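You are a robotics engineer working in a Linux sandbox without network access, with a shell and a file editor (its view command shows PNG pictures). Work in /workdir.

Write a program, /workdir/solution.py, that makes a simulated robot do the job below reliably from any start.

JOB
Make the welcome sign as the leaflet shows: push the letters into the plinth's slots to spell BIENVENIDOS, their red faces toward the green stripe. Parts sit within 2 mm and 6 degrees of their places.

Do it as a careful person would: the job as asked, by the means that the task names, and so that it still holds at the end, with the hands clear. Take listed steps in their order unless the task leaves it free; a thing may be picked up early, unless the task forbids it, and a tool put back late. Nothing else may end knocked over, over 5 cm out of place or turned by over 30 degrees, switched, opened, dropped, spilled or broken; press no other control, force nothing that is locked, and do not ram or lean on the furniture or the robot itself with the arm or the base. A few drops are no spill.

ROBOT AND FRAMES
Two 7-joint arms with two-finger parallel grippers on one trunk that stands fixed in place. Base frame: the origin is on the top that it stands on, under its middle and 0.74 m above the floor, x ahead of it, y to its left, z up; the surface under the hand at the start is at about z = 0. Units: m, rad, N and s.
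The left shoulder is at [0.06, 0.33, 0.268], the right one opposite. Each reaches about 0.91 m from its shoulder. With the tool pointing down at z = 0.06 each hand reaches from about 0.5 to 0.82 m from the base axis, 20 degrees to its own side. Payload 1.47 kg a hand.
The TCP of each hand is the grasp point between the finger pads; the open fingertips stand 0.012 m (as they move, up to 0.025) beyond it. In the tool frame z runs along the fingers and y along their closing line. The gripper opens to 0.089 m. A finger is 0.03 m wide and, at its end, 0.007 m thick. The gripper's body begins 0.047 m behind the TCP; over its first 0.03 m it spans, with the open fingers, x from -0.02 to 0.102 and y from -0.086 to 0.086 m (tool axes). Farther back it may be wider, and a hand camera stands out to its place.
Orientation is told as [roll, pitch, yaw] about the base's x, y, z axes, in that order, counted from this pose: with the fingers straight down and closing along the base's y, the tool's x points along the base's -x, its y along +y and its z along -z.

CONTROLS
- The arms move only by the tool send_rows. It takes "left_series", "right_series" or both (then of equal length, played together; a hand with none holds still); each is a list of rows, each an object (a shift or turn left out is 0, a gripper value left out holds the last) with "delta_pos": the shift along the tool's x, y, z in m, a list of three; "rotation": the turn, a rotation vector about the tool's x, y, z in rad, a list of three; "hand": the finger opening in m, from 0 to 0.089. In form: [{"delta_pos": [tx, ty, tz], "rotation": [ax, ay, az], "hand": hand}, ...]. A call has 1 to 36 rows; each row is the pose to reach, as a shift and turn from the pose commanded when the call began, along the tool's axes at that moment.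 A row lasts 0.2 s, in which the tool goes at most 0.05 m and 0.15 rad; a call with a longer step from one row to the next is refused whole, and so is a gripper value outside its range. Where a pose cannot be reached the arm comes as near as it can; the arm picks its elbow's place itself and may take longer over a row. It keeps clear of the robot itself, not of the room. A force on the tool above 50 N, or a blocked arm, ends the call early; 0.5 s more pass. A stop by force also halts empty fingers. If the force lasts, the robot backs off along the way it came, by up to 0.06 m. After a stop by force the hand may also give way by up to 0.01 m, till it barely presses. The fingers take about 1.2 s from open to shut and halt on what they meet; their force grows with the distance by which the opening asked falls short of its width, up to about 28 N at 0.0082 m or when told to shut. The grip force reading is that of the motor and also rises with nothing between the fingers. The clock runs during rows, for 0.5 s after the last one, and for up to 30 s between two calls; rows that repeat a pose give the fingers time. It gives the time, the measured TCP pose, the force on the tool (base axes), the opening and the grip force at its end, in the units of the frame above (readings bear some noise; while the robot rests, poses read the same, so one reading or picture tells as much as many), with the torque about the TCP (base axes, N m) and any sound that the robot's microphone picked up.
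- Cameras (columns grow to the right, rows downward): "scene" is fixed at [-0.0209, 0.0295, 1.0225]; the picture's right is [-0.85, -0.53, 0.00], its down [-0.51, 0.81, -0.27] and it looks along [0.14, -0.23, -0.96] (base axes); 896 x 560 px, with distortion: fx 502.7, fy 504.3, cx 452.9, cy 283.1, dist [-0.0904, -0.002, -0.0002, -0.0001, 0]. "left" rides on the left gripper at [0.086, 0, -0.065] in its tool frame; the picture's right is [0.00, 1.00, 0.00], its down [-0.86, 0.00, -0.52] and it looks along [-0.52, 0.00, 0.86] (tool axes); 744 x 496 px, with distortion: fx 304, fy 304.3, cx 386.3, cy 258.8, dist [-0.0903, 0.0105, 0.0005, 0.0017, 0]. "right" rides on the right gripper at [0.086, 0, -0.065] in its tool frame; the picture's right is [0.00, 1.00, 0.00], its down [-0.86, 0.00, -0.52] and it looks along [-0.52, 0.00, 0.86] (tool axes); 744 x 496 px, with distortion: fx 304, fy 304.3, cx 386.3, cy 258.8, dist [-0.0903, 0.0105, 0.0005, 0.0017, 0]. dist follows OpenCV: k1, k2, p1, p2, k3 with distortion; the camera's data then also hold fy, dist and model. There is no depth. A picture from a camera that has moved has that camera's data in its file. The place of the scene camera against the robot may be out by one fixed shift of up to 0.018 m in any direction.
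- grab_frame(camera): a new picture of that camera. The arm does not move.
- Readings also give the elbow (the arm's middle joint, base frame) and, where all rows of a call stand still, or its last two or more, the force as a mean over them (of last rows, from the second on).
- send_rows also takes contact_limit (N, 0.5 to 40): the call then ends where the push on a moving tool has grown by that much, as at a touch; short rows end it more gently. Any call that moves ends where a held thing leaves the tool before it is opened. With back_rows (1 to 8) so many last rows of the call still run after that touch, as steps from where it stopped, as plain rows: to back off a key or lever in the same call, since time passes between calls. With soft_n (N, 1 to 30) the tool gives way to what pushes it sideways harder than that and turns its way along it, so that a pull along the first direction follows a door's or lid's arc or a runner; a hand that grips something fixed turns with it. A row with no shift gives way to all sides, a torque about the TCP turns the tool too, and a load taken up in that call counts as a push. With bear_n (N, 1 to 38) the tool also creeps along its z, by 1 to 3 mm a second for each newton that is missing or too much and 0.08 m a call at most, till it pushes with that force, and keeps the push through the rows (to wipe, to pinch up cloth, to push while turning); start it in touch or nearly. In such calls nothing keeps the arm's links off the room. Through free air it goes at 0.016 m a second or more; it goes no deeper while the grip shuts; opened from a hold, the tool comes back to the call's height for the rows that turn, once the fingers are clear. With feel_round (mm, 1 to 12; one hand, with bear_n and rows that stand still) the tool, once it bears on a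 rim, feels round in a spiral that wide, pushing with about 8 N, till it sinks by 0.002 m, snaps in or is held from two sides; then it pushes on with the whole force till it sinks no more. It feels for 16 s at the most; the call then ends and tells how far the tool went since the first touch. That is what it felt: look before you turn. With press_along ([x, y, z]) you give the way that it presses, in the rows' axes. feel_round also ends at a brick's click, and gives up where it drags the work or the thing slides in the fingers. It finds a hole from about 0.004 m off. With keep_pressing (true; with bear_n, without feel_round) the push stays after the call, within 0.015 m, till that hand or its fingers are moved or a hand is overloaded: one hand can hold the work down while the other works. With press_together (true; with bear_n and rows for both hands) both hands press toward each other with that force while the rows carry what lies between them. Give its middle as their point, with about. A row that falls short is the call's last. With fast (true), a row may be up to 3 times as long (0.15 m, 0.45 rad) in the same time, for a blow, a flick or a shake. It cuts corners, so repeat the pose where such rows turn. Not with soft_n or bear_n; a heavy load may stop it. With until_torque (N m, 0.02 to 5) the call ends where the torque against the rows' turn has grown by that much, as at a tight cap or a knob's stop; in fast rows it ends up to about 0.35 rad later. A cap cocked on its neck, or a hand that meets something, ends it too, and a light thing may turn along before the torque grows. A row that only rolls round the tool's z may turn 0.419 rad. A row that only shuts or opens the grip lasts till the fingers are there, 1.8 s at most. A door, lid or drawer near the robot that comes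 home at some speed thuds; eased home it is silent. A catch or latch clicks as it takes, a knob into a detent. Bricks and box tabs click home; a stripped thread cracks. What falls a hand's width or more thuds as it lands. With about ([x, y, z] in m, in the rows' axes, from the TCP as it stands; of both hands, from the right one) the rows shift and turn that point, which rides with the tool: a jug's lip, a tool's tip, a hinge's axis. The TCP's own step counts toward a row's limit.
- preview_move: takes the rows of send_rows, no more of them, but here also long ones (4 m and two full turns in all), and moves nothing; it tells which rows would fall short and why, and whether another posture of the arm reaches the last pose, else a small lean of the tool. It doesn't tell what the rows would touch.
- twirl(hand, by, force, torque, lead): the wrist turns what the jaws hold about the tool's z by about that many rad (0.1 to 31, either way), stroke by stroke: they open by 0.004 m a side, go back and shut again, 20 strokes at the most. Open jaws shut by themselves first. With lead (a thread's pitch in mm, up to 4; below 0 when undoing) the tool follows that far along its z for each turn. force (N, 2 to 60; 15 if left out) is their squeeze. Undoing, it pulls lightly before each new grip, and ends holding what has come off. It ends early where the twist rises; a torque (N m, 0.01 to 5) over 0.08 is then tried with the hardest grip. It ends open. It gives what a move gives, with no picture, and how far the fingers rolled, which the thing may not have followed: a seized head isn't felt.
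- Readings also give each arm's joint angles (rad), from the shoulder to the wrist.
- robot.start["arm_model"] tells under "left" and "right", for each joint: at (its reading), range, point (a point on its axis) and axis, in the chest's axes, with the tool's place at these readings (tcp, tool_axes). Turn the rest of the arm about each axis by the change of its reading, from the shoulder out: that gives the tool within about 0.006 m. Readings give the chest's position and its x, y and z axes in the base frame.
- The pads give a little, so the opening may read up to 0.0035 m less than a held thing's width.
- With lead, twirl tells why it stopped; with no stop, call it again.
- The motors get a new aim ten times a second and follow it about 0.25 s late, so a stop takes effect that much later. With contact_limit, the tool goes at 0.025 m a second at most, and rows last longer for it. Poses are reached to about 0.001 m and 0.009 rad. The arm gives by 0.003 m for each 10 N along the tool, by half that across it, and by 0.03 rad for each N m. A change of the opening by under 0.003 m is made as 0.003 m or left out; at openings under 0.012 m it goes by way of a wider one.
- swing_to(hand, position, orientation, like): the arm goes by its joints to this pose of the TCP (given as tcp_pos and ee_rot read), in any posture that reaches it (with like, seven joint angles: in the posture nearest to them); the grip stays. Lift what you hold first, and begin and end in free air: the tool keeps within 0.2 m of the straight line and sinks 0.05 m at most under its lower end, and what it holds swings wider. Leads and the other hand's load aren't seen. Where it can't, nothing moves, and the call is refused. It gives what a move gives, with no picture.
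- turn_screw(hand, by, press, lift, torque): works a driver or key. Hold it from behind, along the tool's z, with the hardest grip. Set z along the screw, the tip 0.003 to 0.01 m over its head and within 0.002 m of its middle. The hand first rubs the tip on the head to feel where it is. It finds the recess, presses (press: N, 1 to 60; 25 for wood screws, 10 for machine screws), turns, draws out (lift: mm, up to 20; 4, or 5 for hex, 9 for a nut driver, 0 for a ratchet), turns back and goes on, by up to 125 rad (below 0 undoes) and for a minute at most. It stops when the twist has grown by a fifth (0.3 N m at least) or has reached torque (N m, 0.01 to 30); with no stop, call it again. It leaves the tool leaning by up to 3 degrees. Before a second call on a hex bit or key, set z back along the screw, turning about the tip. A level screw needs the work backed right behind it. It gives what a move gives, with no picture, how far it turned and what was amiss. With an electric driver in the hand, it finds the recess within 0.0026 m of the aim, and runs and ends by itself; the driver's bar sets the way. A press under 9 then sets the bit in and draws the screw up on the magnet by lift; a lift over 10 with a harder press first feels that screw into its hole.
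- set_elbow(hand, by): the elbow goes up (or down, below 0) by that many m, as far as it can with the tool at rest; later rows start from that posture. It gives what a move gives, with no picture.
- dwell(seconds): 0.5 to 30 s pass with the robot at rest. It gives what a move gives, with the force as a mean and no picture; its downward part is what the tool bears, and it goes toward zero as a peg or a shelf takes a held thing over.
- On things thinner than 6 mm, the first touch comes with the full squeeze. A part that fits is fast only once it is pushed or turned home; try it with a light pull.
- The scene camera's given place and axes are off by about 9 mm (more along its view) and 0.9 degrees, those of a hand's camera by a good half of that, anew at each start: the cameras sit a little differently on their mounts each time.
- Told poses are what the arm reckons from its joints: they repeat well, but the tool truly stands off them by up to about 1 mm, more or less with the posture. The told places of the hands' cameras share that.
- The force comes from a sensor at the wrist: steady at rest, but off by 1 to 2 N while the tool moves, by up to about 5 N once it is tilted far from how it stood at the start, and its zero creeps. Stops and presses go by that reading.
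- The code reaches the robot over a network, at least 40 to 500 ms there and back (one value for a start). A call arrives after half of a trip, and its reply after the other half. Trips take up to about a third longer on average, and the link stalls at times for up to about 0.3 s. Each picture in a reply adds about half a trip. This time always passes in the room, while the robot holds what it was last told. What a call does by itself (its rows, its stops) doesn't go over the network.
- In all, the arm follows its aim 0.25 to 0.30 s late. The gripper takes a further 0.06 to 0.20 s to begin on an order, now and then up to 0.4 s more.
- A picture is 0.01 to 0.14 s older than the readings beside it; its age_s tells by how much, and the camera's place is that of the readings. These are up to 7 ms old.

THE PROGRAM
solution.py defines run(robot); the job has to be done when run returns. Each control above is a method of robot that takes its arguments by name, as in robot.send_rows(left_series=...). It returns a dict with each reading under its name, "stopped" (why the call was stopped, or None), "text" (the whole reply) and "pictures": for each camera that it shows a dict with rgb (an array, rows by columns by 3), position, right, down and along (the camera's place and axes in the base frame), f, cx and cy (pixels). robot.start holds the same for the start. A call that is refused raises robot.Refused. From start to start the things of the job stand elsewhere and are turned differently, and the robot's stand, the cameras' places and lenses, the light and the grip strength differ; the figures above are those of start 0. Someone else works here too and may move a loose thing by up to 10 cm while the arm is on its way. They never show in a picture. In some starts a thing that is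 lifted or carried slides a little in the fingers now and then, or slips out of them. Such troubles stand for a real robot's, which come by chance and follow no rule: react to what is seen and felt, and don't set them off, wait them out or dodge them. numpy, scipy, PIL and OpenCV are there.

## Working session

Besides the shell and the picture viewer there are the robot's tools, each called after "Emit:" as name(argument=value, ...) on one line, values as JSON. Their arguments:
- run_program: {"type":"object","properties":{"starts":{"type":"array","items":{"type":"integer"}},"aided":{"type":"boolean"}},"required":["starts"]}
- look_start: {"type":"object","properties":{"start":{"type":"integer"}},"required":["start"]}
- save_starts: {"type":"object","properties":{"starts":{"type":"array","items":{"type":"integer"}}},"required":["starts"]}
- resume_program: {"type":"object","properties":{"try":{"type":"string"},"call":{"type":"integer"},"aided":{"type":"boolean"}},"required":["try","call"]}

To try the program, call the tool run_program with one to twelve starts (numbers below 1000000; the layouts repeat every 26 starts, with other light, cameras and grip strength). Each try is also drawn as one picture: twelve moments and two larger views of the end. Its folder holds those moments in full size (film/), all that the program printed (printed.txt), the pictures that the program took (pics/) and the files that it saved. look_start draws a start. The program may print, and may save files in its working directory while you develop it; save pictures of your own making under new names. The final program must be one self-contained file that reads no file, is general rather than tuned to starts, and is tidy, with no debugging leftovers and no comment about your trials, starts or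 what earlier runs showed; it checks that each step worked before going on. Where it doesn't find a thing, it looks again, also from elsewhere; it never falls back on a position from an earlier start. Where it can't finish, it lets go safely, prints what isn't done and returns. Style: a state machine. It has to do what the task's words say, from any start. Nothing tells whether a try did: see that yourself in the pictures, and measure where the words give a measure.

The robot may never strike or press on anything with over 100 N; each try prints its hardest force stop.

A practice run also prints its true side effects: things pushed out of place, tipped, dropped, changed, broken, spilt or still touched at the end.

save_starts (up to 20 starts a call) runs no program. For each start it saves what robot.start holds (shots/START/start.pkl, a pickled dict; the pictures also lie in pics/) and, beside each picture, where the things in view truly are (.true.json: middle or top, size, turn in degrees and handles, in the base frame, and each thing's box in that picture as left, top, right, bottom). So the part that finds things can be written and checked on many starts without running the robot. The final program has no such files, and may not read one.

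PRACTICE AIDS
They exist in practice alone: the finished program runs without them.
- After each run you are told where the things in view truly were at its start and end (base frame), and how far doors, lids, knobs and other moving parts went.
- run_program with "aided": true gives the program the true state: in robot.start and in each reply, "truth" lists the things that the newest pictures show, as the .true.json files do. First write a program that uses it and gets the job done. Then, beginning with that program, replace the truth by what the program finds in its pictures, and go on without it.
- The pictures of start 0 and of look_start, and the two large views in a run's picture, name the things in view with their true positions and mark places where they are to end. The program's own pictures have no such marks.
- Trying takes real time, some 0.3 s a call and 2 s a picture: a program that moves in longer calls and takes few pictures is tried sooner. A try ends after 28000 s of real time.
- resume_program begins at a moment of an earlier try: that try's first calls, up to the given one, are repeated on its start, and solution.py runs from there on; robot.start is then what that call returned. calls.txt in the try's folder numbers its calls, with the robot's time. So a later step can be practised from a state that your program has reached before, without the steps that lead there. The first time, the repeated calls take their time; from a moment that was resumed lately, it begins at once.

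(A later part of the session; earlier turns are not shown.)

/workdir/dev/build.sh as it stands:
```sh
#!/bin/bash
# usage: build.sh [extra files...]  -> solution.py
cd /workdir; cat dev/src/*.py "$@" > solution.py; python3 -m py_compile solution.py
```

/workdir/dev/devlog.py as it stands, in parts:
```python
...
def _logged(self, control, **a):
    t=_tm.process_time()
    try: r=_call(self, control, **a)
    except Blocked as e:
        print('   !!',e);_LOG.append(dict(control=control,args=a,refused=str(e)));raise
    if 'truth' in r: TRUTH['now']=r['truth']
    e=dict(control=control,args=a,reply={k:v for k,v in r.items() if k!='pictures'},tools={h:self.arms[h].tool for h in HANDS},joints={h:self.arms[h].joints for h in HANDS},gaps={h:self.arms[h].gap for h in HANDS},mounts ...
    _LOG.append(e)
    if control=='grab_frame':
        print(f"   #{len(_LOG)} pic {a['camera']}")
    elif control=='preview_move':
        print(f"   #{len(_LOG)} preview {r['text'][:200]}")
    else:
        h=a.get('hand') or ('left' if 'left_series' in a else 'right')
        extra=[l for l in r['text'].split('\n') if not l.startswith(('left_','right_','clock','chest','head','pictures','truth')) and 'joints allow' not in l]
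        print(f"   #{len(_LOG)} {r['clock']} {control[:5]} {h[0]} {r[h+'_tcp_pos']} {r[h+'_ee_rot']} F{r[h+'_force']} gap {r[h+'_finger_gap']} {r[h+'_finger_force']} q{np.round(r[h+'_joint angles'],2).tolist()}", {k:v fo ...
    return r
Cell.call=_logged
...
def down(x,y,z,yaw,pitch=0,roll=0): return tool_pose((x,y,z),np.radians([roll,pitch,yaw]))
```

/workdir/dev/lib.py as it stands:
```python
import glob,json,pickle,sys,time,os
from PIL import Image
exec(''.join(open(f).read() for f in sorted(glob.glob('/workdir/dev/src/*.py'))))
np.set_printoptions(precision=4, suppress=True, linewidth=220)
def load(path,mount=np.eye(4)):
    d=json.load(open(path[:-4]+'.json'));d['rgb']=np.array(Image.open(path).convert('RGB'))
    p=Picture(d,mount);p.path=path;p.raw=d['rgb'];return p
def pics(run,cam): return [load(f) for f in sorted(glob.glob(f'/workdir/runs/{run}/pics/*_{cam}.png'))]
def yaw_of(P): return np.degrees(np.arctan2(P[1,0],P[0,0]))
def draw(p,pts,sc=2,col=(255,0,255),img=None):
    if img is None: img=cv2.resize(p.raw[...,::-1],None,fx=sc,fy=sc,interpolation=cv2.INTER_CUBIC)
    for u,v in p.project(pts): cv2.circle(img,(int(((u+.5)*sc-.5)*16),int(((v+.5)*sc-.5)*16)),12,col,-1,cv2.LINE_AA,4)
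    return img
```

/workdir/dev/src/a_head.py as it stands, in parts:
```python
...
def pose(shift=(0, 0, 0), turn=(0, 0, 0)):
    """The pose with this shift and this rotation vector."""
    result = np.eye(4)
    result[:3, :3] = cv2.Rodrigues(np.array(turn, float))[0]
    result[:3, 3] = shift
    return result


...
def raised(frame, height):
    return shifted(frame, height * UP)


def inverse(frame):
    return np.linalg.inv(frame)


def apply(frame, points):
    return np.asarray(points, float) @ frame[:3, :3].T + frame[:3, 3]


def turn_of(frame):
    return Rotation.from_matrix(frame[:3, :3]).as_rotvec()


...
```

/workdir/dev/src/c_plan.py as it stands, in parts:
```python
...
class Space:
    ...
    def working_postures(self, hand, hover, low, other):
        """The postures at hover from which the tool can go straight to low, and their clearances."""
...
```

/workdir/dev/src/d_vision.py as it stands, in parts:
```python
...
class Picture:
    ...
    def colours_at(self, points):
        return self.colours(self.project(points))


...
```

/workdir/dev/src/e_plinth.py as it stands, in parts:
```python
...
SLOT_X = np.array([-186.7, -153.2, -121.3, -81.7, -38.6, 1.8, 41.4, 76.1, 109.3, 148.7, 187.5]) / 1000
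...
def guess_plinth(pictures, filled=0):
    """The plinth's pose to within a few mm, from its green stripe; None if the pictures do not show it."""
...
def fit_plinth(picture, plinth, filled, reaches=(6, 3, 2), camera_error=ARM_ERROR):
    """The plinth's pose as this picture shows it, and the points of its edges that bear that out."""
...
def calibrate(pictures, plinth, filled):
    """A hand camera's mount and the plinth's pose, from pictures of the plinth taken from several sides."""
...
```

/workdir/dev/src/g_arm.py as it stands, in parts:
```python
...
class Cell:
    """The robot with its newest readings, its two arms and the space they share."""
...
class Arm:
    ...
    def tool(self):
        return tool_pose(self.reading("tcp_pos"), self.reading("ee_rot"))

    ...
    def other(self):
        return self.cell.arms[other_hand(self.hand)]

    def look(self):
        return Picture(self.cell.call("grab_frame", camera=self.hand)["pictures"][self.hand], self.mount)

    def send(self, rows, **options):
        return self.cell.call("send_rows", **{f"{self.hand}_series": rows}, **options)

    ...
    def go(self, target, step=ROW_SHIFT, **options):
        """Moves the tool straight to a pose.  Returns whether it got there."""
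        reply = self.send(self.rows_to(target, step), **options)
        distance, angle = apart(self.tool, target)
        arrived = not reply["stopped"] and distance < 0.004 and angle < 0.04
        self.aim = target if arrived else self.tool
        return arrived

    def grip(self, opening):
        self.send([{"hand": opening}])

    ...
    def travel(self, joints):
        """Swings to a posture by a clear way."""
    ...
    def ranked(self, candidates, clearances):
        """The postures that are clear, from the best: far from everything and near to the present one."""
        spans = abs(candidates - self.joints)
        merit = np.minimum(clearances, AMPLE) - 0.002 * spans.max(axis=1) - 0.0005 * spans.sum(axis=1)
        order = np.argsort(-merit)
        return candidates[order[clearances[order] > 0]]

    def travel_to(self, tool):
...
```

```bash
cd /workdir; sed -i 's/ and .joints allow. not in l\]/ and "joints allow" not in l and not l.startswith("stopped")]/' dev/devlog.py; cat runs/010_start9/printed.txt | sed -E 's/ q\[[^]]*\]//; s/; the commanded pose[^"\x27]*//g; s/\["stopped.*//' | cut -c1-250 | sed -n 14,125p
```

```text
   #14 25.6 swing r [0.2659, -0.052, 0.2201] [-0.002, -0.002, 0.0] F[0.2, -0.1, 0.1] gap 0.0299 0.1   
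   #15 pic right
   #16 28.0 swing r [0.2361, -0.0527, 0.1998] [0.002, 0.0, 1.576] F[0.1, -0.2, 0.2] gap 0.0299 0.1   
   #17 pic right
   #18 30.9 swing r [0.2162, -0.0521, 0.2203] [-0.002, 0.002, 3.142] F[0.1, -0.2, -0.1] gap 0.0299 0.1   
   #19 pic right
mount [-0.0007 -0.0004 -0.0091 -0.0131  0.006  -0.0071] [ 0.2263 -0.1561  0.0378]
B
   #20 34.7 swing r [0.1746, -0.5201, 0.1849] [-0.003, -0.002, 1.573] F[0.0, 0.2, 0.3] gap 0.0299 0.1   
   #21 35.6 send_ r [0.1749, -0.5201, 0.1849] [-0.002, -0.002, 1.574] F[0.0, 0.1, 0.1] gap 0.0299 0.1   
   #22 pic right
   #23 37.0 send_ r [0.175, -0.5202, 0.1047] [0.0, -0.002, 1.574] F[0.1, 0.0, 0.2] gap 0.0299 0.1   
   #24 38.9 send_ r [0.1747, -0.5203, 0.0751] [-0.002, 0.0, 1.573] F[0.2, -0.2, 0.1] gap 0.0299 0.0 {'contact_limit': 8}  
   #25 40.3 send_ r [0.1746, -0.5203, 0.0751] [-0.002, 0.0, 1.573] F[0.1, -0.3, 0.1] gap 0.0092 24.3   
   #26 pic right
   #27 42.2 send_ r [0.1751, -0.5198, 0.0948] [-0.002, 0.0, 1.573] F[0.1, -0.1, -0.3] gap 0.0092 23.6   
   #28 43.6 send_ r [0.1747, -0.52, 0.1849] [-0.002, -0.002, 1.574] F[0.1, -0.2, -0.1] gap 0.0092 23.8   
   #29 pic right
   #30 47.6 swing r [0.2279, -0.0041, 0.2591] [0.22, -0.085, 1.6] F[0.3, 0.0, 0.3] gap 0.0087 23.9   
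   #31 48.8 swing r [0.2244, 0.0309, 0.1823] [0.0, 0.0, 1.58] F[0.0, -0.3, 0.1] gap 0.0087 23.8   
   #32 pic right
plinth [-0.0189  0.2299 -0.1016] [-0.     -0.0002  0.0002] 198
target [0.2244 0.0306 0.093 ]
   #33 50.3 send_ r [0.2247, 0.0303, 0.1122] [0.0, 0.0, 1.58] F[0.2, -0.1, 0.1] gap 0.0087 24.1   
   #34 pic right
   #35 51.9 send_ r [0.2245, 0.0306, 0.11] [0.0, 0.0, 1.58] F[0.2, -0.3, 0.7] gap 0.0087 23.5 {'contact_limit': 4} stopped in row 4 (right hand): the force on the tool changed by as much as was asked's line, as far along as the tool got 
   #36 54.2 send_ r [0.2244, 0.0309, 0.11] [0.0, 0.004, 1.579] F[0.2, -1.0, 5.0] gap 0.0087 23.3 {'bear_n': 5}  
   #37 56.5 send_ r [0.2243, 0.0318, 0.1098] [-0.002, 0.004, 1.577] F[0.3, -1.5, 11.3] gap 0.0087 24.0 {'bear_n': 10}  
   #38 58.8 send_ r [0.2244, 0.0332, 0.109] [-0.004, -0.007, 1.579] F[0.6, 2.0, 18.6] gap 0.0092 24.4 {'bear_n': 20}  
   #39 61.0 send_ r [0.2247, 0.0354, 0.0915] [-0.005, -0.012, 1.579] F[1.3, 5.7, 20.8] gap 0.0087 23.7 {'bear_n': 30}  
   #40 pic right
   #41 63.0 send_ r [0.2248, 0.0352, 0.0914] [-0.005, -0.014, 1.578] F[0.2, -0.4, 0.8] gap 0.0087 23.6 {'contact_limit': 3} stopped in row 4 (right hand): the force on the tool changed by as much as was asked's line, as far along as the tool got 
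   #42 64.3 send_ r [0.2248, 0.0352, 0.0913] [-0.005, -0.014, 1.578] F[0.2, -0.3, 0.2] gap 0.0297 0.1   
   #43 65.8 send_ r [0.2247, 0.035, 0.1913] [-0.005, -0.016, 1.578] F[0.0, -0.1, 0.0] gap 0.0297 0.1   
   #44 pic right
I
   #45 68.9 swing r [0.3152, -0.3425, 0.4836] [-0.974, -0.045, 1.786] F[-0.2, -0.7, -0.3] gap 0.0297 0.0   
   #46 71.1 swing r [0.1758, -0.4597, 0.1852] [0.0, 0.0, 1.572] F[0.1, 0.1, 0.0] gap 0.0297 0.0   
   #47 72.8 send_ r [0.175, -0.4594, 0.1855] [-0.002, 0.0, 1.571] F[0.1, -0.2, -0.2] gap 0.0297 0.0   
   #48 pic right
   #49 74.2 send_ r [0.1746, -0.4596, 0.1049] [0.0, -0.002, 1.572] F[0.0, 0.0, 0.1] gap 0.0297 0.1   
   #50 76.1 send_ r [0.1749, -0.4601, 0.0748] [0.0, 0.0, 1.571] F[0.1, -0.2, 0.0] gap 0.0297 0.0 {'contact_limit': 8}  
   #51 77.5 send_ r [0.1749, -0.4601, 0.0748] [0.0, 0.0, 1.571] F[0.3, -0.2, -0.1] gap 0.0087 23.6   
   #52 pic right
   #53 79.4 send_ r [0.1754, -0.4605, 0.0952] [-0.002, 0.0, 1.571] F[0.1, -0.3, -0.3] gap 0.0087 23.7   
   #54 80.8 send_ r [0.1745, -0.4602, 0.1853] [0.0, 0.0, 1.572] F[0.1, -0.2, -0.4] gap 0.0087 24.0   
   #55 pic right
   #56 83.6 swing r [0.2937, -0.216, 0.2624] [-0.237, 0.435, 1.309] F[0.5, -0.2, -0.3] gap 0.0087 23.9   
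   #57 85.0 swing r [0.2248, -0.0029, 0.1822] [0.002, 0.0, 1.583] F[0.2, -0.2, -0.5] gap 0.0087 23.7   
   #58 pic right
plinth [-0.3312 -0.1492 -0.1506] [ 0.     -0.0002 -0.0004] 225
target [ 0.2247 -0.0041  0.093 ]
   #59 86.4 send_ r [0.2245, -0.0042, 0.1126] [0.0, 0.0, 1.583] F[0.0, -0.1, 0.0] gap 0.0087 23.9   
   #60 pic right
   #61 88.3 send_ r [0.2244, -0.0042, 0.1065] [0.002, 0.002, 1.581] F[0.1, -0.4, 0.6] gap 0.0087 23.4 {'contact_limit': 4} stopped in row 6 (right hand): the force on the tool changed by as much as was asked's line, as far along as the tool got 
   #62 90.6 send_ r [0.2245, -0.0041, 0.1065] [0.002, 0.002, 1.581] F[-0.3, -1.2, 5.3] gap 0.0087 23.5 {'bear_n': 5}  
   #63 92.9 send_ r [0.2246, -0.0039, 0.1065] [0.002, 0.003, 1.581] F[-0.3, -2.4, 10.3] gap 0.0087 23.4 {'bear_n': 10}  
   #64 95.1 send_ r [0.2249, -0.0037, 0.1064] [0.0, 0.002, 1.583] F[-0.5, -3.3, 19.5] gap 0.0087 24.0 {'bear_n': 20}  
   #65 97.4 send_ r [0.2253, -0.0021, 0.0824] [-0.002, -0.003, 1.583] F[-0.3, -1.3, 17.8] gap 0.0092 23.8 {'bear_n': 30}  
   #66 pic right
   #67 98.9 send_ r [0.2253, -0.0021, 0.0824] [-0.002, -0.003, 1.583] F[0.5, 0.4, 10.1] gap 0.0087 23.6 {'contact_limit': 3}  
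   #68 100.6 send_ r [0.2254, -0.0022, 0.0823] [-0.002, -0.003, 1.583] F[0.1, -0.1, 0.1] gap 0.0299 0.0   
   #69 102.1 send_ r [0.2244, -0.004, 0.1752] [-0.004, -0.005, 1.583] F[0.3, -0.3, -0.4] gap 0.0299 0.0   
   #70 pic right
E
   #71 104.5 swing r [0.2836, -0.2699, 0.2732] [0.087, 0.472, 1.883] F[0.5, 0.1, -0.2] gap 0.0299 0.0   
   #72 106.7 swing r [0.2347, -0.5198, 0.1847] [0.002, 0.001, 1.574] F[0.2, -0.1, -0.1] gap 0.0299 0.0   
   #73 107.6 send_ r [0.2349, -0.5196, 0.1849] [0.004, 0.004, 1.572] F[0.2, -0.2, 0.0] gap 0.0299 0.0   
   #74 pic right
   #75 109.0 send_ r [0.2344, -0.5199, 0.1052] [0.0, 0.002, 1.573] F[0.2, 0.1, -0.2] gap 0.0299 0.0   
   #76 110.9 send_ r [0.2352, -0.5195, 0.0746] [0.0, 0.002, 1.573] F[0.2, 0.0, -0.2] gap 0.0299 0.0 {'contact_limit': 8}  
   #77 112.3 send_ r [0.2352, -0.5196, 0.0745] [0.0, 0.002, 1.571] F[0.0, 0.0, 0.0] gap 0.0087 23.9   
   #78 pic right
   #79 114.2 send_ r [0.2352, -0.5198, 0.0949] [0.0, 0.004, 1.571] F[0.1, -0.3, -0.4] gap 0.0087 23.7   
   #80 115.6 send_ r [0.2354, -0.5201, 0.1853] [-0.001, 0.002, 1.571] F[0.1, -0.2, -0.4] gap 0.0087 23.8   
   #81 pic right
   #82 118.1 swing r [0.3187, -0.2085, 0.4315] [-0.602, 0.138, 1.717] F[0.1, -0.6, -0.3] gap 0.0087 24.2   
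   #83 120.5 swing r [0.2248, -0.0345, 0.1829] [-0.004, -0.003, 1.581] F[0.1, -0.3, -0.3] gap 0.0087 24.3   
   #84 pic right
plinth [ 0.1884 -0.1264 -0.3835] [ 0.     -0.0003  0.0003] 240
target [ 0.2264 -0.0346  0.093 ]
   #85 121.9 send_ r [0.2256, -0.0352, 0.1121] [-0.002, -0.002, 1.581] F[0.4, -0.3, -0.3] gap 0.0087 24.2   
   #86 pic right
   #87 124.1 send_ r [0.2258, -0.0347, 0.1044] [-0.002, -0.002, 1.581] F[-0.3, -0.6, -0.8] gap 0.0087 23.7 {'contact_limit': 4} stopped in row 7 (right hand): the force on the tool changed by as much as was asked's line, as far along as the tool got 
   #88 141.9 send_ r [0.2272, -0.0355, 0.0937] [0.003, -0.009, 1.576] F[-2.3, 4.2, 7.4] gap 0.0087 24.1 {'bear_n': 25, 'feel_round': 5}  ['the right tool went since the first touch: [0.0016, -0.0008, -0.0013]']
   #89 pic right
   #90 143.5 send_ r [0.2272, -0.0357, 0.0938] [0.005, -0.012, 1.574] F[-0.2, 0.1, 0.1] gap 0.0087 24.3 {'contact_limit': 3} stopped in row 3 (right hand): the force on the tool changed by as much as was asked's line, as far along as the tool got 
   #91 144.7 send_ r [0.2272, -0.0357, 0.0937] [0.005, -0.012, 1.574] F[0.1, -0.1, -0.4] gap 0.0304 0.1   
   #92 146.2 send_ r [0.2275, -0.0356, 0.1938] [0.003, -0.012, 1.576] F[0.0, -0.5, -0.7] gap 0.0304 0.0   
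   #93 pic right
N
   #94 149.3 swing r [0.2964, -0.4247, 0.3291] [-0.546, 0.455, 1.086] F[0.4, -0.3, -0.6] gap 0.0304 0.0   
   #95 152.2 swing r [0.1151, -0.46, 0.1853] [-0.002, 0.006, 1.573] F[0.1, -0.3, -0.1] gap 0.0304 0.0   
   #96 153.1 send_ r [0.1151, -0.4599, 0.1852] [-0.002, 0.006, 1.573] F[-0.1, -0.2, -0.1] gap 0.0304 0.2   
   #97 pic right
   #98 154.5 send_ r [0.1149, -0.4602, 0.1056] [0.002, 0.0, 1.571] F[-0.1, 0.0, -0.2] gap 0.0304 0.0   
   #99 156.4 send_ r [0.115, -0.4601, 0.0751] [0.002, 0.002, 1.571] F[0.1, -0.1, -0.3] gap 0.0304 0.0 {'contact_limit': 8}  
   #100 157.9 send_ r [0.115, -0.4601, 0.0753] [0.002, 0.002, 1.571] F[0.1, 0.0, -0.4] gap 0.0092 24.0   
   #101 pic right
   #102 159.7 send_ r [0.1153, -0.4602, 0.0952] [0.002, 0.002, 1.571] F[0.1, 0.0, -0.8] gap 0.0092 23.7   
   #103 161.0 send_ r [0.1151, -0.4597, 0.1856] [0.002, 0.002, 1.571] F[0.1, -0.3, -0.9] gap 0.0092 23.9   
   #104 pic right
   #105 164.7 swing r [0.3066, -0.1087, 0.2431] [-0.264, 0.192, 1.621] F[0.3, -0.5, -0.5] gap 0.0087 23.7   
   #106 165.9 swing r [0.2256, -0.0746, 0.1829] [0.003, 0.002, 1.586] F[0.0, -0.3, -0.5] gap 0.0087 23.5   
   #107 pic right
plinth [ 0.5139  0.3094 -0.5291] [ 0.     -0.0004 -0.0044] 256
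target [ 0.228  -0.0777  0.093 ]
   #108 167.3 send_ r [0.228, -0.0777, 0.1133] [0.002, 0.002, 1.578] F[-0.1, -0.3, -0.2] gap 0.0087 23.6   
   #109 pic right
   #110 169.1 send_ r [0.2282, -0.0772, 0.1083] [0.002, 0.004, 1.578] F[-0.1, -0.6, 0.1] gap 0.0087 23.8 {'contact_limit': 4} stopped in row 5 (right hand): the force on the tool changed by as much as was asked's line, as far along as the tool got 
   #111 174.2 send_ r [0.2267, -0.0752, 0.0934] [-0.007, -0.002, 1.578] F[-0.3, -0.9, 0.7] gap 0.0087 23.9 {'bear_n': 25, 'feel_round': 5} stopped in row 4 (right hand): it sank and bears again, or is held from two sides'the right tool went since the
   #112 pic right
```

View /workdir/runs/010_start9/film.png

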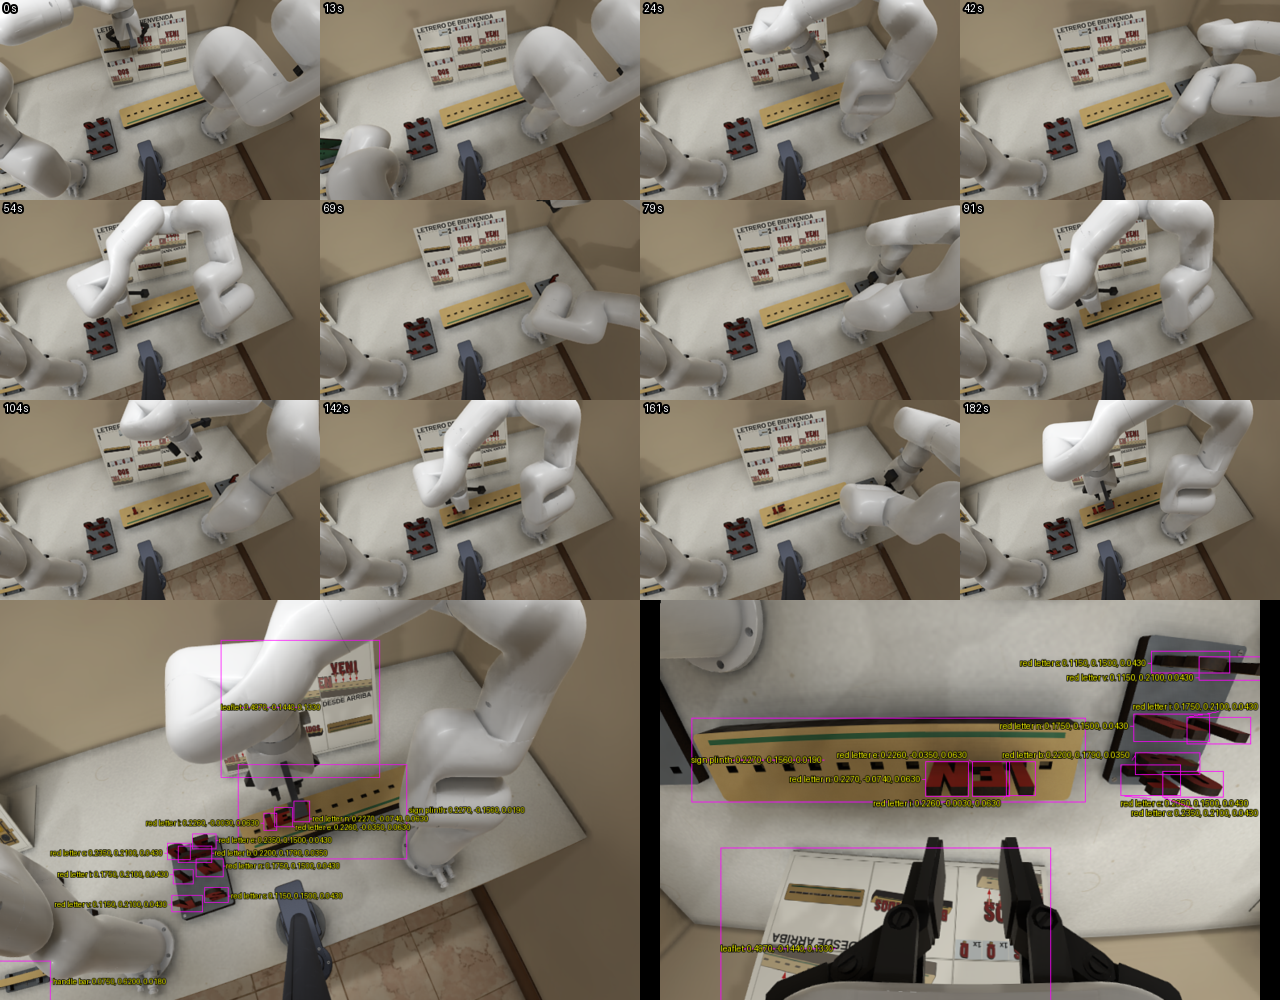

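```bash
cd /workdir; ls runs/010_start9/pics/*right.png | xargs -n1 basename | tr '\n' ' '; cat > dev/crop.py <<'EOF'
import cv2,sys,numpy as np
out,cols,sc,x0,y0,x1,y1=sys.argv[1],int(sys.argv[2]),float(sys.argv[3]),*map(int,sys.argv[4:8])
ims=[]
for f in sys.argv[8:]:
    i=cv2.imread(f)[y0:y1,x0:x1];i=(255*(i/255.)**0.7).astype(np.uint8);i=cv2.resize(i,None,fx=sc,fy=sc,interpolation=cv2.INTER_CUBIC)
    cv2.putText(i,f.split('/')[-1][:5],(3,14),0,0.5,(255,0,255),1);ims.append(i)
while len(ims)%cols: ims.append(ims[0]*0)
cv2.imwrite(out,np.vstack([np.hstack(ims[k:k+cols]) for k in range(0,len(ims),cols)]))
EOF
python3 dev/crop.py dev/m1.png 7 1.6 316 130 456 400 $(ls runs/010_start9/pics/*right.png | tail -n +6 | head -28)
```

```text
000_right.png 012_right.png 019_right.png 021_right.png 024_right.png 027_right.png 032_right.png 036_right.png 040_right.png 042_right.png 050_right.png 054_right.png 059_right.png 064_right.png 068_right.png 072_right.png 074_right.png 082_right.png 086_right.png 091_right.png 096_right.png 099_right.png 103_right.png 105_right.png 109_right.png 113_right.png 118_right.png 122_right.png 126_right.png 129_right.png 131_right.png 135_right.png 139_right.png 141_right.png 
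```

View /workdir/dev/m1.png

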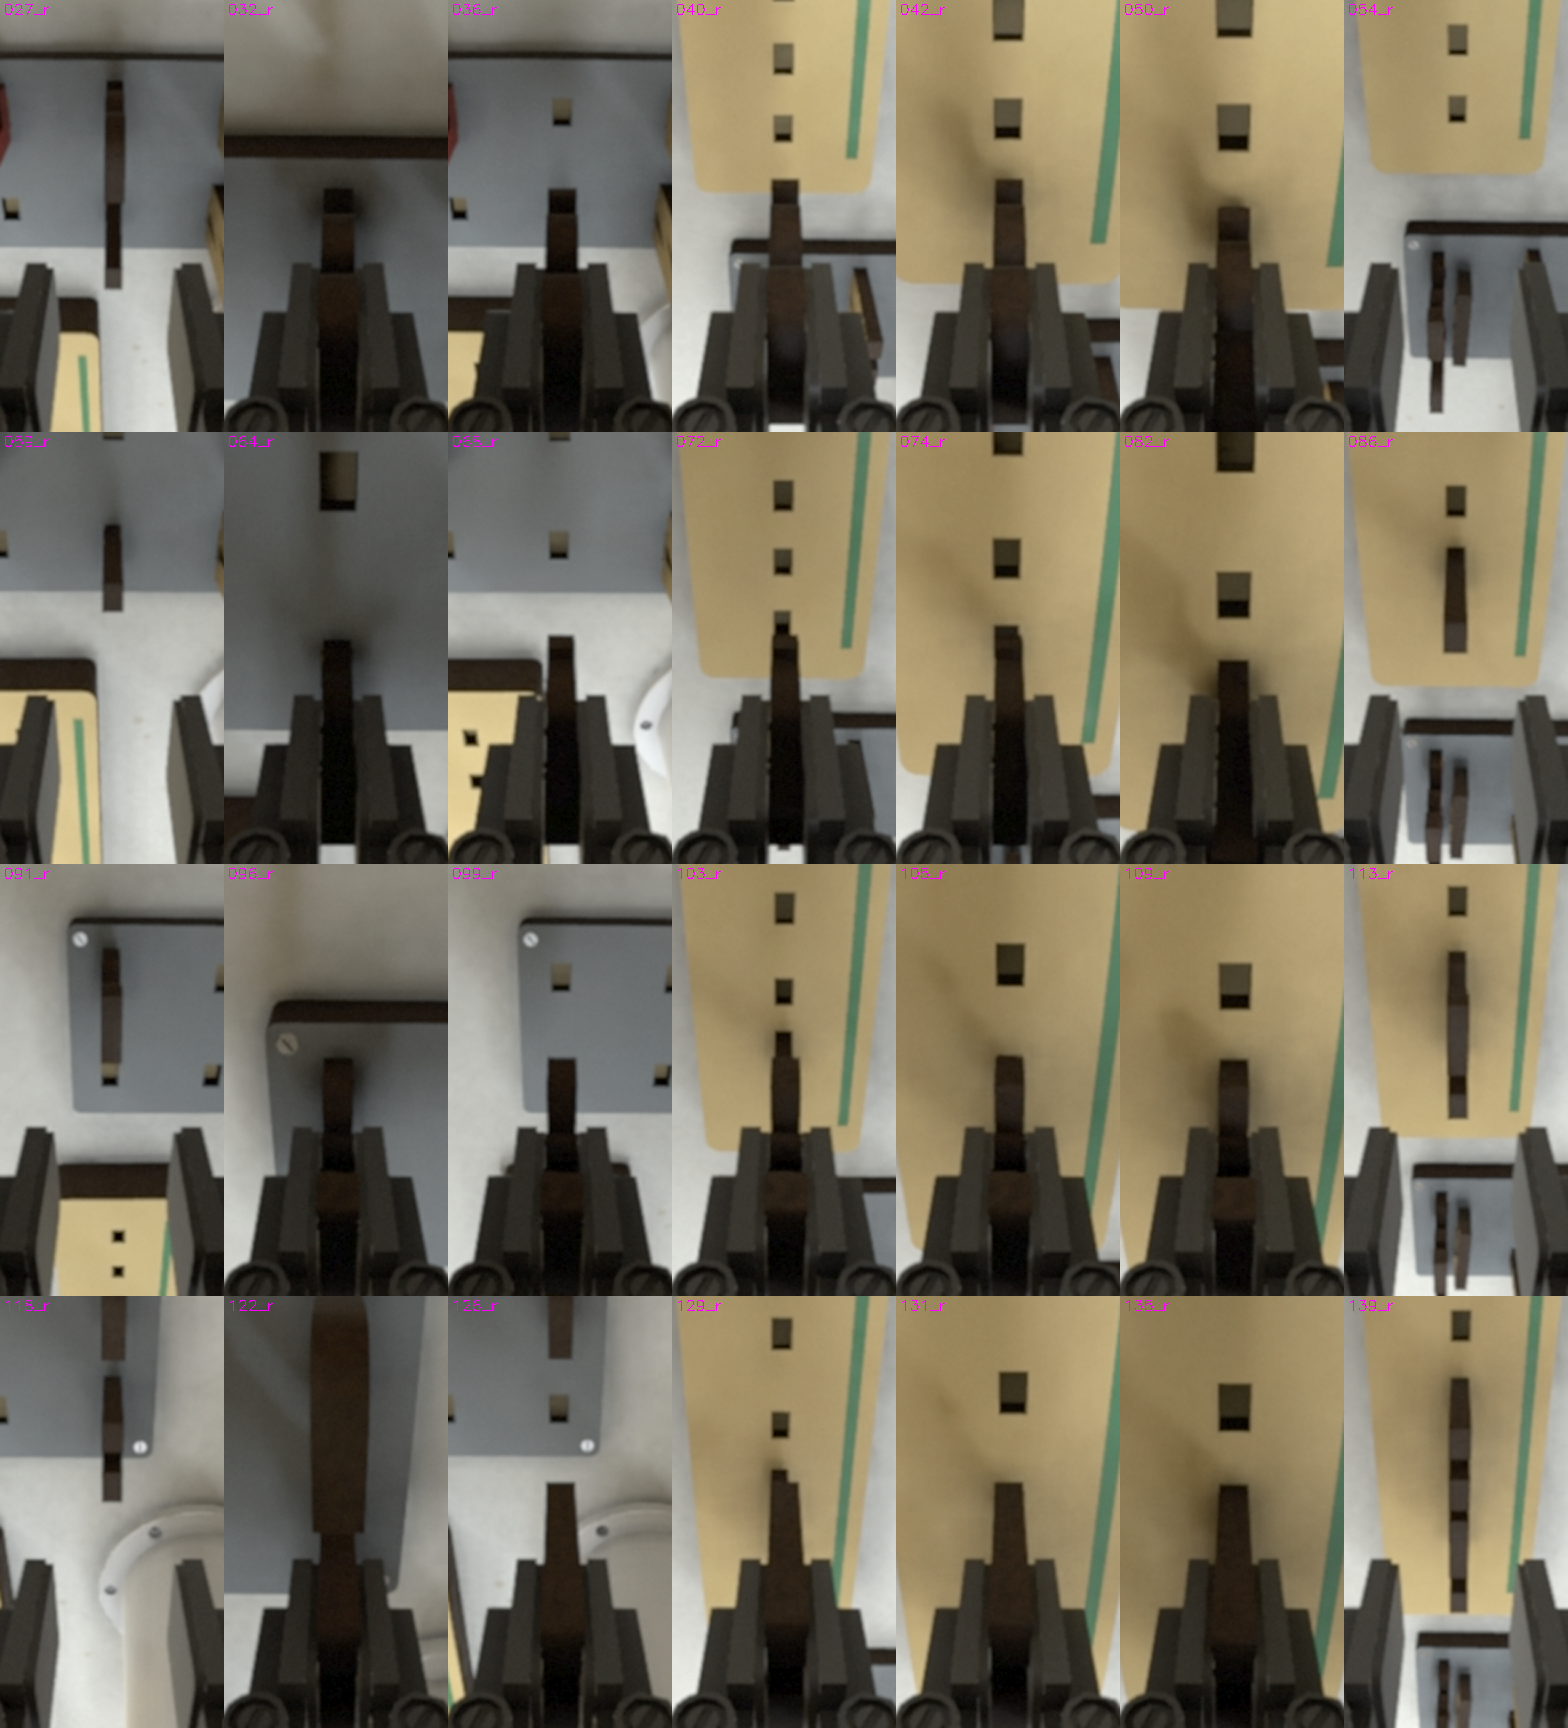

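```bash
cd /workdir; cat > /tmp/t6.py <<'EOF'
exec(open('/workdir/dev/lib.py').read())
log=pickle.load(open('runs/010_start9/log.pkl','rb'))
M=log[-1]['mounts']['right']
p=load('runs/010_start9/pics/141_right.png',M)
P=pose((0.227,-0.156,0.038),(0,0,-np.pi/2))
P,ag=fit_plinth(p,P,4);print(P,len(ag))
X,Z=np.meshgrid(np.linspace(-0.21,-0.05,1280),np.linspace(0.07,-0.02,720))
img=np.clip(p.colours_at(apply(P,np.stack((X,X*0-0.0045,Z),-1)))*400,0,255).astype(np.uint8)[...,::-1].copy()
for z in (0,0.06): cv2.line(img,(0,int((0.07-z)*8000)),(1280,int((0.07-z)*8000)),(255,0,255),1)
cv2.imwrite('dev/m1.png',img)
for e in log:
    for t in e.get('reply',{}).get('truth',[]):
        if e['control']=='grab_frame' and t['name'].endswith(' b') : print(e['n'],t, e['tools']['right'][:3,3])
EOF
python3 /tmp/t6.py
```

```text
[[ 0.0095  1.      0.0006  0.227 ]
 [-1.      0.0095  0.0001 -0.1569]
 [ 0.0001 -0.0006  1.      0.0376]
 [ 0.      0.      0.      1.    ]] 478
6 {'name': 'red letter b', 'centre': [0.175, -0.52, 0.043], 'size': [0.035, 0.009, 0.073], 'yaw': -90.0, 'tilt': 0, 'foot_top_z': [0.007, 0.08]} [ 0.0657 -0.6233  0.3117]
10 {'name': 'red letter b', 'centre': [0.175, -0.52, 0.043], 'size': [0.035, 0.009, 0.073], 'yaw': -90.0, 'tilt': 0, 'foot_top_z': [0.007, 0.08]} [ 0.2503 -0.4999  0.2797]
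19 {'name': 'red letter b', 'centre': [0.175, -0.52, 0.043], 'size': [0.035, 0.009, 0.073], 'yaw': -90.0, 'tilt': 0, 'foot_top_z': [0.007, 0.08]} [ 0.2162 -0.0521  0.2203]
22 {'name': 'red letter b', 'centre': [0.175, -0.52, 0.043], 'size': [0.035, 0.009, 0.073], 'yaw': -90.0, 'tilt': 0, 'foot_top_z': [0.007, 0.08]} [ 0.1749 -0.5201  0.1849]
26 {'name': 'red letter b', 'centre': [0.175, -0.52, 0.043], 'size': [0.035, 0.009, 0.073], 'yaw': -90.0, 'tilt': 0, 'foot_top_z': [0.007, 0.08]} [ 0.1746 -0.5203  0.0751]
29 {'name': 'red letter b', 'centre': [0.175, -0.52, 0.153], 'size': [0.035, 0.009, 0.073], 'yaw': -90.0, 'tilt': 0, 'foot_top_z': [0.117, 0.19]} [ 0.1747 -0.52    0.1849]
32 {'name': 'red letter b', 'centre': [0.224, 0.031, 0.147], 'size': [0.035, 0.009, 0.073], 'yaw': -89.0, 'tilt': 3, 'foot_top_z': [0.109, 0.184]} [0.2244 0.0309 0.1823]
34 {'name': 'red letter b', 'centre': [0.224, 0.03, 0.077], 'size': [0.035, 0.009, 0.073], 'yaw': -89.0, 'tilt': 3, 'foot_top_z': [0.039, 0.114]} [0.2247 0.0303 0.1122]
40 {'name': 'red letter b', 'centre': [0.224, 0.038, 0.072], 'size': [0.035, 0.009, 0.073], 'yaw': -89.0, 'tilt': 14, 'foot_top_z': [0.033, 0.112]} [0.2247 0.0354 0.0915]
44 {'name': 'red letter b', 'centre': [0.22, 0.179, 0.035], 'size': [0.035, 0.009, 0.073], 'yaw': 88.0, 'tilt': 92, 'foot_top_z': [0.016, 0.054]} [0.2247 0.035  0.1913]
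60 {'name': 'red letter b', 'centre': [0.22, 0.179, 0.035], 'size': [0.035, 0.009, 0.073], 'yaw': 88.0, 'tilt': 92, 'foot_top_z': [0.016, 0.054]} [ 0.2245 -0.0042  0.1126]
66 {'name': 'red letter b', 'centre': [0.22, 0.179, 0.035], 'size': [0.035, 0.009, 0.073], 'yaw': 88.0, 'tilt': 92, 'foot_top_z': [0.016, 0.054]} [ 0.2253 -0.0021  0.0824]
70 {'name': 'red letter b', 'centre': [0.22, 0.179, 0.035], 'size': [0.035, 0.009, 0.073], 'yaw': 88.0, 'tilt': 92, 'foot_top_z': [0.016, 0.054]} [ 0.2244 -0.004   0.1752]
84 {'name': 'red letter b', 'centre': [0.22, 0.179, 0.035], 'size': [0.035, 0.009, 0.073], 'yaw': 88.0, 'tilt': 92, 'foot_top_z': [0.016, 0.054]} [ 0.2248 -0.0345  0.1829]
86 {'name': 'red letter b', 'centre': [0.22, 0.179, 0.035], 'size': [0.035, 0.009, 0.073], 'yaw': 88.0, 'tilt': 92, 'foot_top_z': [0.016, 0.054]} [ 0.2256 -0.0352  0.1121]
89 {'name': 'red letter b', 'centre': [0.22, 0.179, 0.035], 'size': [0.035, 0.009, 0.073], 'yaw': 88.0, 'tilt': 92, 'foot_top_z': [0.016, 0.054]} [ 0.2272 -0.0355  0.0937]
93 {'name': 'red letter b', 'centre': [0.22, 0.179, 0.035], 'size': [0.035, 0.009, 0.073], 'yaw': 88.0, 'tilt': 92, 'foot_top_z': [0.016, 0.054]} [ 0.2275 -0.0356  0.1938]
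107 {'name': 'red letter b', 'centre': [0.22, 0.179, 0.035], 'size': [0.035, 0.009, 0.073], 'yaw': 88.0, 'tilt': 92, 'foot_top_z': [0.016, 0.054]} [ 0.2256 -0.0746  0.1829]
109 {'name': 'red letter b', 'centre': [0.22, 0.179, 0.035], 'size': [0.035, 0.009, 0.073], 'yaw': 88.0, 'tilt': 92, 'foot_top_z': [0.016, 0.054]} [ 0.228  -0.0777  0.1133]
112 {'name': 'red letter b', 'centre': [0.22, 0.179, 0.035], 'size': [0.035, 0.009, 0.073], 'yaw': 88.0, 'tilt': 92, 'foot_top_z': [0.016, 0.054]} [ 0.2267 -0.0752  0.0934]
116 {'name': 'red letter b', 'centre': [0.22, 0.179, 0.035], 'size': [0.035, 0.009, 0.073], 'yaw': 88.0, 'tilt': 92, 'foot_top_z': [0.016, 0.054]} [ 0.2273 -0.0749  0.1963]
118 {'name': 'red letter b', 'centre': [0.22, 0.179, 0.035], 'size': [0.035, 0.009, 0.073], 'yaw': 88.0, 'tilt': 92, 'foot_top_z': [0.016, 0.054]} [ 0.2168 -0.0527  0.22  ]
```

View /workdir/dev/m1.png

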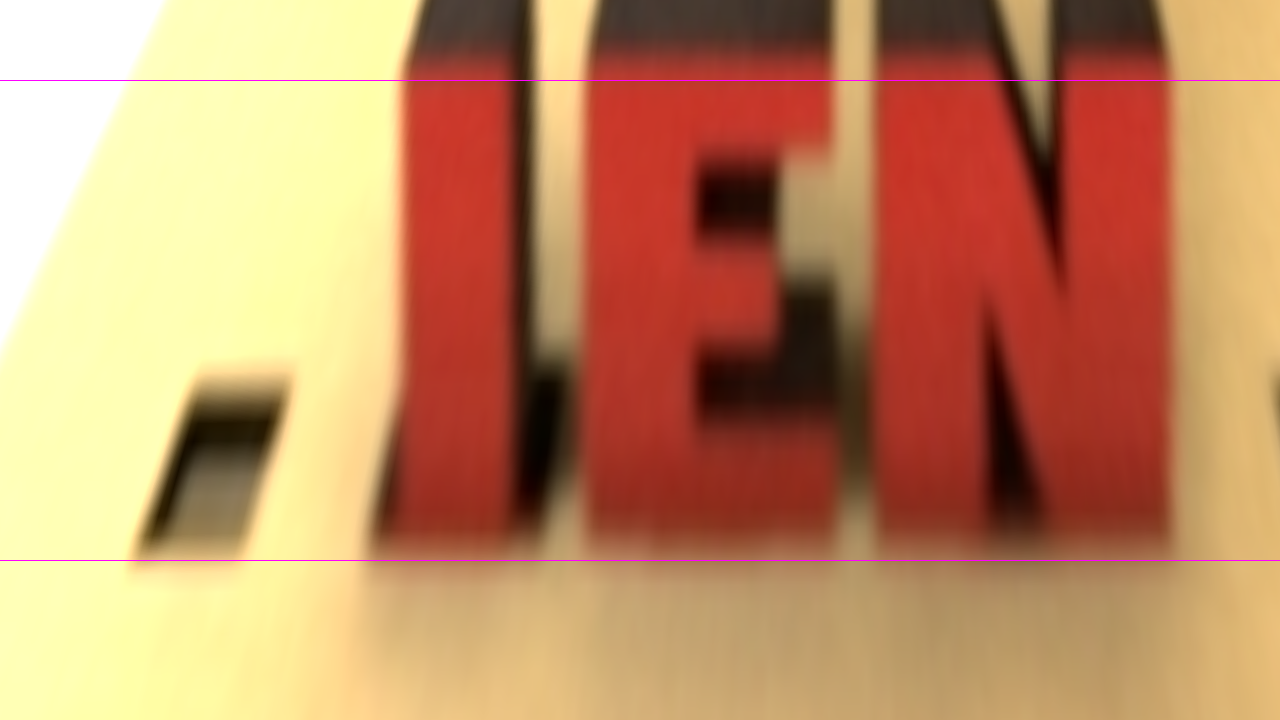

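```bash
cd /workdir; python3 - <<'EOF'
s=open('dev/devlog.py').read()
a=s.index("        extra=");b=s.index("    return r")
s=s[:a]+'''        extra=[l[:120] for l in r['text'].split('\\n') if not l.startswith(('left_','right_','clock','chest','head','pictures','truth','stopped')) and 'joints allow' not in l]
        mm=lambda v:' '.join('%.1f'%(x*1000) for x in v)
        print(f"   #{len(_LOG)} {r['clock']} {control[:5]} {h[0]} [{mm(r[h+'_tcp_pos'])}] [{' '.join('%.1f'%x for x in np.degrees(r[h+'_ee_rot']))}] F{r[h+'_force']} g{r[h+'_finger_gap']*1000:.1f}", f"q{np.round(r[h+'_joint angles'],1).tolist()}".replace(' ','') if control=='swing_to' else '', ' '.join(f'{k[:4]}={v}' for k,v in a.items() if k in('contact_limit','bear_n','feel_round','soft_n')), (r['stopped'] or '').split(': ',1)[-1].split(';')[0][:70], *extra)
'''+s[b:]
s=s.replace('''print(f"   #{len(_LOG)} pic {a['camera']}")''','''near=[t for t in r.get('truth',[]) if a['camera']!='scene' and 'letter' in t['name'] and np.linalg.norm(np.array(t['centre'])-apply(self.arms[a['camera']].tool,(0,0,0.032)))<0.025]
        print(f"   #{len(_LOG)} pic {a['camera']}", *[(t['name'][-1],t['centre'],t['tilt'],t['foot_top_z']) for t in near])''')
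open('dev/devlog.py','w').write(s)
EOF
cat > dev/exp3.py <<'EOF'
GRASP=pose((0,0,0.056))@np.diag([1,-1,-1,1.])
PARK=np.array([-2.3,-0.1,0,2.0,0,1.25,0.8])
def best(A,hover,low):
    q,c=A.cell.space.working_postures(A.hand,hover,low,A.other.joints)
    return A.ranked(q,c)[0]
def _run(robot):
    c=Cell(robot);L,R=c.arms['left'],c.arms['right']
    L.grip(0.03);R.grip(0.03)
    t=L.tool;L.go(raised(t,max(0,0.36-t[2,3])));L.go(down(0.3,0.05,0.33,0))
    L.travel_to(down(0.2,0.1,0.28,0));p1=L.look()
    L.travel(PARK)
    R.travel_to(down(0.25,-0.5,0.28,0));p2=R.look()
    P=guess_plinth([p1]);x,y=P[:2,3]
    c.space.easel_foot=max(apply(P,[(a,b,0) for a in(-.2225,.2225) for b in (-.045,.045)])[:,0])
    ps=[p2]
    for v in [(x+0.03,y+0.1,0.22,0),(x,y+0.1,0.2,90),(x-0.02,y+0.1,0.22,180)]:
        R.travel_to(down(*v));ps.append(R.look())
    R.mount,P,ag,v=calibrate(ps,guess_plinth(ps[1:2]),0);print('mount',v[4:10],P[:3,3])
    for k,(name,xy,off,tilt) in enumerate([('B',(.175,-.52),(0,0),0),('I',(.175,-.46),(0.0007,0),0),('E',(.235,-.52),(0,0.0008),0),('N',(.115,-.46),(0.002,0),5),('D',(.115,-.52),(0,0),-10)]):
        print(name)
        g=pose((*xy,0.019),(0,0,-np.pi/2))@GRASP;h=raised(g,0.11)
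        R.travel(best(R,h,g))
        R.go(raised(g,0.03));R.go(g,step=0.01,contact_limit=8);R.grip(0.0)
        R.go(raised(g,0.02),step=0.005);R.go(h);R.look()
        k=[0,1,2,4,6][k]
        s=P@pose((SLOT_X[k],0,0.001))@GRASP;h=raised(s,0.09)
        R.travel(best(R,h,s));p=R.look()
        P2,ag=fit_plinth(p,P,k);print('plinth',(inverse(P)@P2)[:3,3]*1000,turn_of(inverse(P)@P2),len(ag));P=pose((*P2[:2,3],0.038),(0,0,np.arctan2(P2[1,0],P2[0,0])))
        s=P@pose((SLOT_X[k]+off[0],off[1],0.001),(0,np.radians(tilt),0))@pose((0,0,0))@GRASP
        s=P@pose((SLOT_X[k]+off[0],off[1],-0.012),(0,np.radians(tilt),0))@pose((0,0,0.013))@GRASP
        print('target',s[:3,3])
        R.go(raised(s,0.02));R.look()
        R.go(raised(s,-0.002),step=0.002,contact_limit=5)
        if R.tool[2,3]>s[2,3]+0.0108: R.send([{}]*4,bear_n=12,feel_round=5)
        else: R.send([{}]*8,bear_n=10,soft_n=1)
        R.look()
        R.send([{}]*8,bear_n=12,soft_n=1)
        R.look()
        R.aim=R.tool
        R.go(raised(R.tool,0.0005));R.look()
        R.grip(0.03);R.look();R.go(raised(s,0.04));R.look()
        if k in (0,2):
            R.grip(0.0);R.go(raised(s,0.01),step=0.002,contact_limit=4)
            for f in (10,20,30,38): R.send([{}]*8,bear_n=f)
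            R.aim=R.tool;R.go(raised(s,0.04));R.look();R.grip(0.03);R.go(s);R.grip(0);R.go(raised(s,0.004),step=0.001,contact_limit=3);R.look();R.go(s,step=0.001,contact_limit=5);R.grip(0.03)
        R.go(raised(s,0.1));R.look()
    R.travel_to(down(x-0.06,y+0.1,0.2,0,-20));R.look()
EOF
dev/build.sh dev/devlog.py dev/exp3.py
```

```text
(no output)
```

Emit:
run_program(starts=[20], aided=true)

```text
start 20: the program ran to its end; ended at 109 s after 71 calls; force stops 0; side effects: none; picture: runs/011_start20/film.png
truly, at the start (base frame, m): sign plinth middle [0.233, -0.187, 0.019], turned -89.0 degrees; red letter b middle [0.175, -0.52, 0.043], turned -90.0 degrees; red letter i middle [0.175, 0.21, 0.043], turned -90.0 degrees; red letter e middle [0.235, 0.15, 0.043], turned -90.0 degrees; red letter n middle [0.115, -0.46, 0.043], turned -90.0 degrees; red letter v middle [0.115, 0.21, 0.043], turned -90.0 degrees; red letter e middle [0.235, -0.52, 0.043], turned -90.0 degrees; red letter n middle [0.175, 0.15, 0.043], turned -90.0 degrees; red letter i middle [0.175, -0.46, 0.043], turned -90.0 degrees; red letter d middle [0.115, -0.52, 0.043], turned -90.0 degrees; red letter o middle [0.235, 0.21, 0.043], turned -90.0 degrees; red letter s middle [0.115, 0.15, 0.043], turned -90.0 degrees; leaflet middle [0.482, -0.108, 0.133], turned -85.0 degrees
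truly, at the end (base frame, m): sign plinth middle [0.232, -0.187, 0.019], turned -89.0 degrees; red letter b middle [0.23, 0.0, 0.063], turned -90.0 degrees; red letter i middle [0.175, 0.21, 0.043], turned -90.0 degrees; red letter e middle [0.235, 0.15, 0.043], turned -90.0 degrees; red letter n middle [0.115, -0.46, 0.043], turned -90.0 degrees; red letter v middle [0.115, 0.21, 0.043], turned -90.0 degrees; red letter e middle [0.235, -0.52, 0.043], turned -90.0 degrees; red letter n middle [0.175, 0.15, 0.043], turned -90.0 degrees; red letter i middle [0.292, -0.515, 0.014], turned -97.0 degrees; red letter d middle [0.115, -0.52, 0.043], turned -90.0 degrees; red letter o middle [0.235, 0.21, 0.043], turned -90.0 degrees; red letter s middle [0.115, 0.15, 0.043], turned -90.0 degrees; leaflet middle [0.482, -0.108, 0.133], turned -85.0 degrees
 
   #49 79.5 send_ r [229.6 -0.9 123.5] [0.2 -0.3 90.2] F[-0.5, -2.1, 13.7] g0.0   
   #50 pic right
   #51 81.5 send_ r [229.5 -0.8 123.5] [0.1 -0.3 90.3] F[-0.1, 0.1, -0.2] g30.0   
   #52 82.3 send_ r [229.4 -3.1 87.5] [0.3 0.6 90.7] F[0.0, -0.2, -0.3] g30.0   
   #53 83.7 send_ r [229.7 -3.1 88.8] [0.1 0.6 90.7] F[1.8, -0.2, 0.0] g8.9   
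   #54 85.7 send_ r [229.6 -2.7 91.7] [0.4 1.0 90.7] F[0.4, -0.2, -0.5] g8.9  cont=3 the force on the tool changed by as much as was asked
   #55 pic right ('b', [0.23, 0.0, 0.066], 1, [0.03, 0.103])
   #56 87.5 send_ r [229.6 -3.2 90.9] [-0.1 -0.2 90.3] F[-0.5, -0.7, -0.5] g9.2  cont=5 the force on the tool changed by as much as was asked
   #57 88.7 send_ r [229.4 -1.6 91.3] [-0.1 -0.2 90.3] F[-0.1, 0.1, -0.3] g29.6   
   #58 90.0 send_ r [230.8 0.2 195.5] [-0.1 -0.2 90.2] F[0.4, -0.2, -0.3] g29.6   
   #59 pic right
I
   #60 92.1 swing r [266.5 47.2 574.0] [-67.1 -35.1 127.5] F[0.2, 0.0, -0.1] g29.6 q[1.0,-0.8,0.1,2.4,-0.4,0.4,2.7]  
   #61 95.2 swing r [320.4 -192.0 353.1] [-67.7 5.1 -176.9] F[-0.1, -0.2, 0.4] g29.6 q[1.3,-0.6,-1.3,2.3,-2.5,-1.1,2.7]  
   #62 97.2 swing r [191.9 -512.2 196.5] [-22.3 2.1 115.0] F[-0.2, 0.1, -0.5] g29.6 q[0.7,0.4,-2.4,2.6,-2.4,-1.2,2.2]  
   #63 98.7 swing r [175.3 -459.8 184.9] [-0.2 0.1 89.9] F[0.1, -0.3, -0.1] g29.6 q[0.7,1.1,-2.3,2.7,-2.4,-1.4,2.6]  
   #64 99.9 send_ r [175.0 -459.6 104.6] [-0.2 0.0 90.0] F[0.0, 0.4, 0.0] g29.6   
   #65 101.7 send_ r [175.1 -459.2 74.9] [-0.2 0.0 90.0] F[0.1, 0.1, -0.5] g29.6  cont=8 
   #66 103.0 send_ r [175.3 -459.1 74.9] [0.2 0.2 90.0] F[0.2, 0.1, -0.2] g8.9   
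   #67 104.6 send_ r [175.3 -459.2 95.1] [0.2 0.2 90.0] F[0.1, 0.2, 0.0] g8.9   
   #68 106.0 send_ r [174.8 -460.1 185.2] [0.2 0.0 90.0] F[0.1, -0.1, -0.3] g8.9   
   #69 pic right ('i', [0.175, -0.461, 0.151], 0, [0.114, 0.188])
   #70 107.7 swing r [332.6 -539.5 324.9] [-7.6 27.7 112.7] F[0.0, -0.2, -0.3] g8.9 q[1.0,0.9,-2.4,2.2,-2.3,-1.2,2.7]  
   #71 109.1 swing r [292.5 -457.1 198.4] [-27.1 -2.2 110.8] F[0.1, 0.5, -0.2] g0.0 q[0.9,0.6,-2.2,2.6,-2.2,-1.3,2.5]  the held thing left the tool heard: thud
Traceback (most recent call last):
  File "solution.py", line 782, in run
    try: _run(robot)
         ~~~~^^^^^^^
  File "solution.py", line 812, in _run
    R.travel(best(R,h,s));p=R.look()
    ~~~~~~~~^^^^^^^^^^^^^
  File "solution.py", line 738, in travel
    raise Blocked(f"the {self.hand} arm was stopped on its way")
<run_path>.Blocked: the right arm was stopped on its way
```

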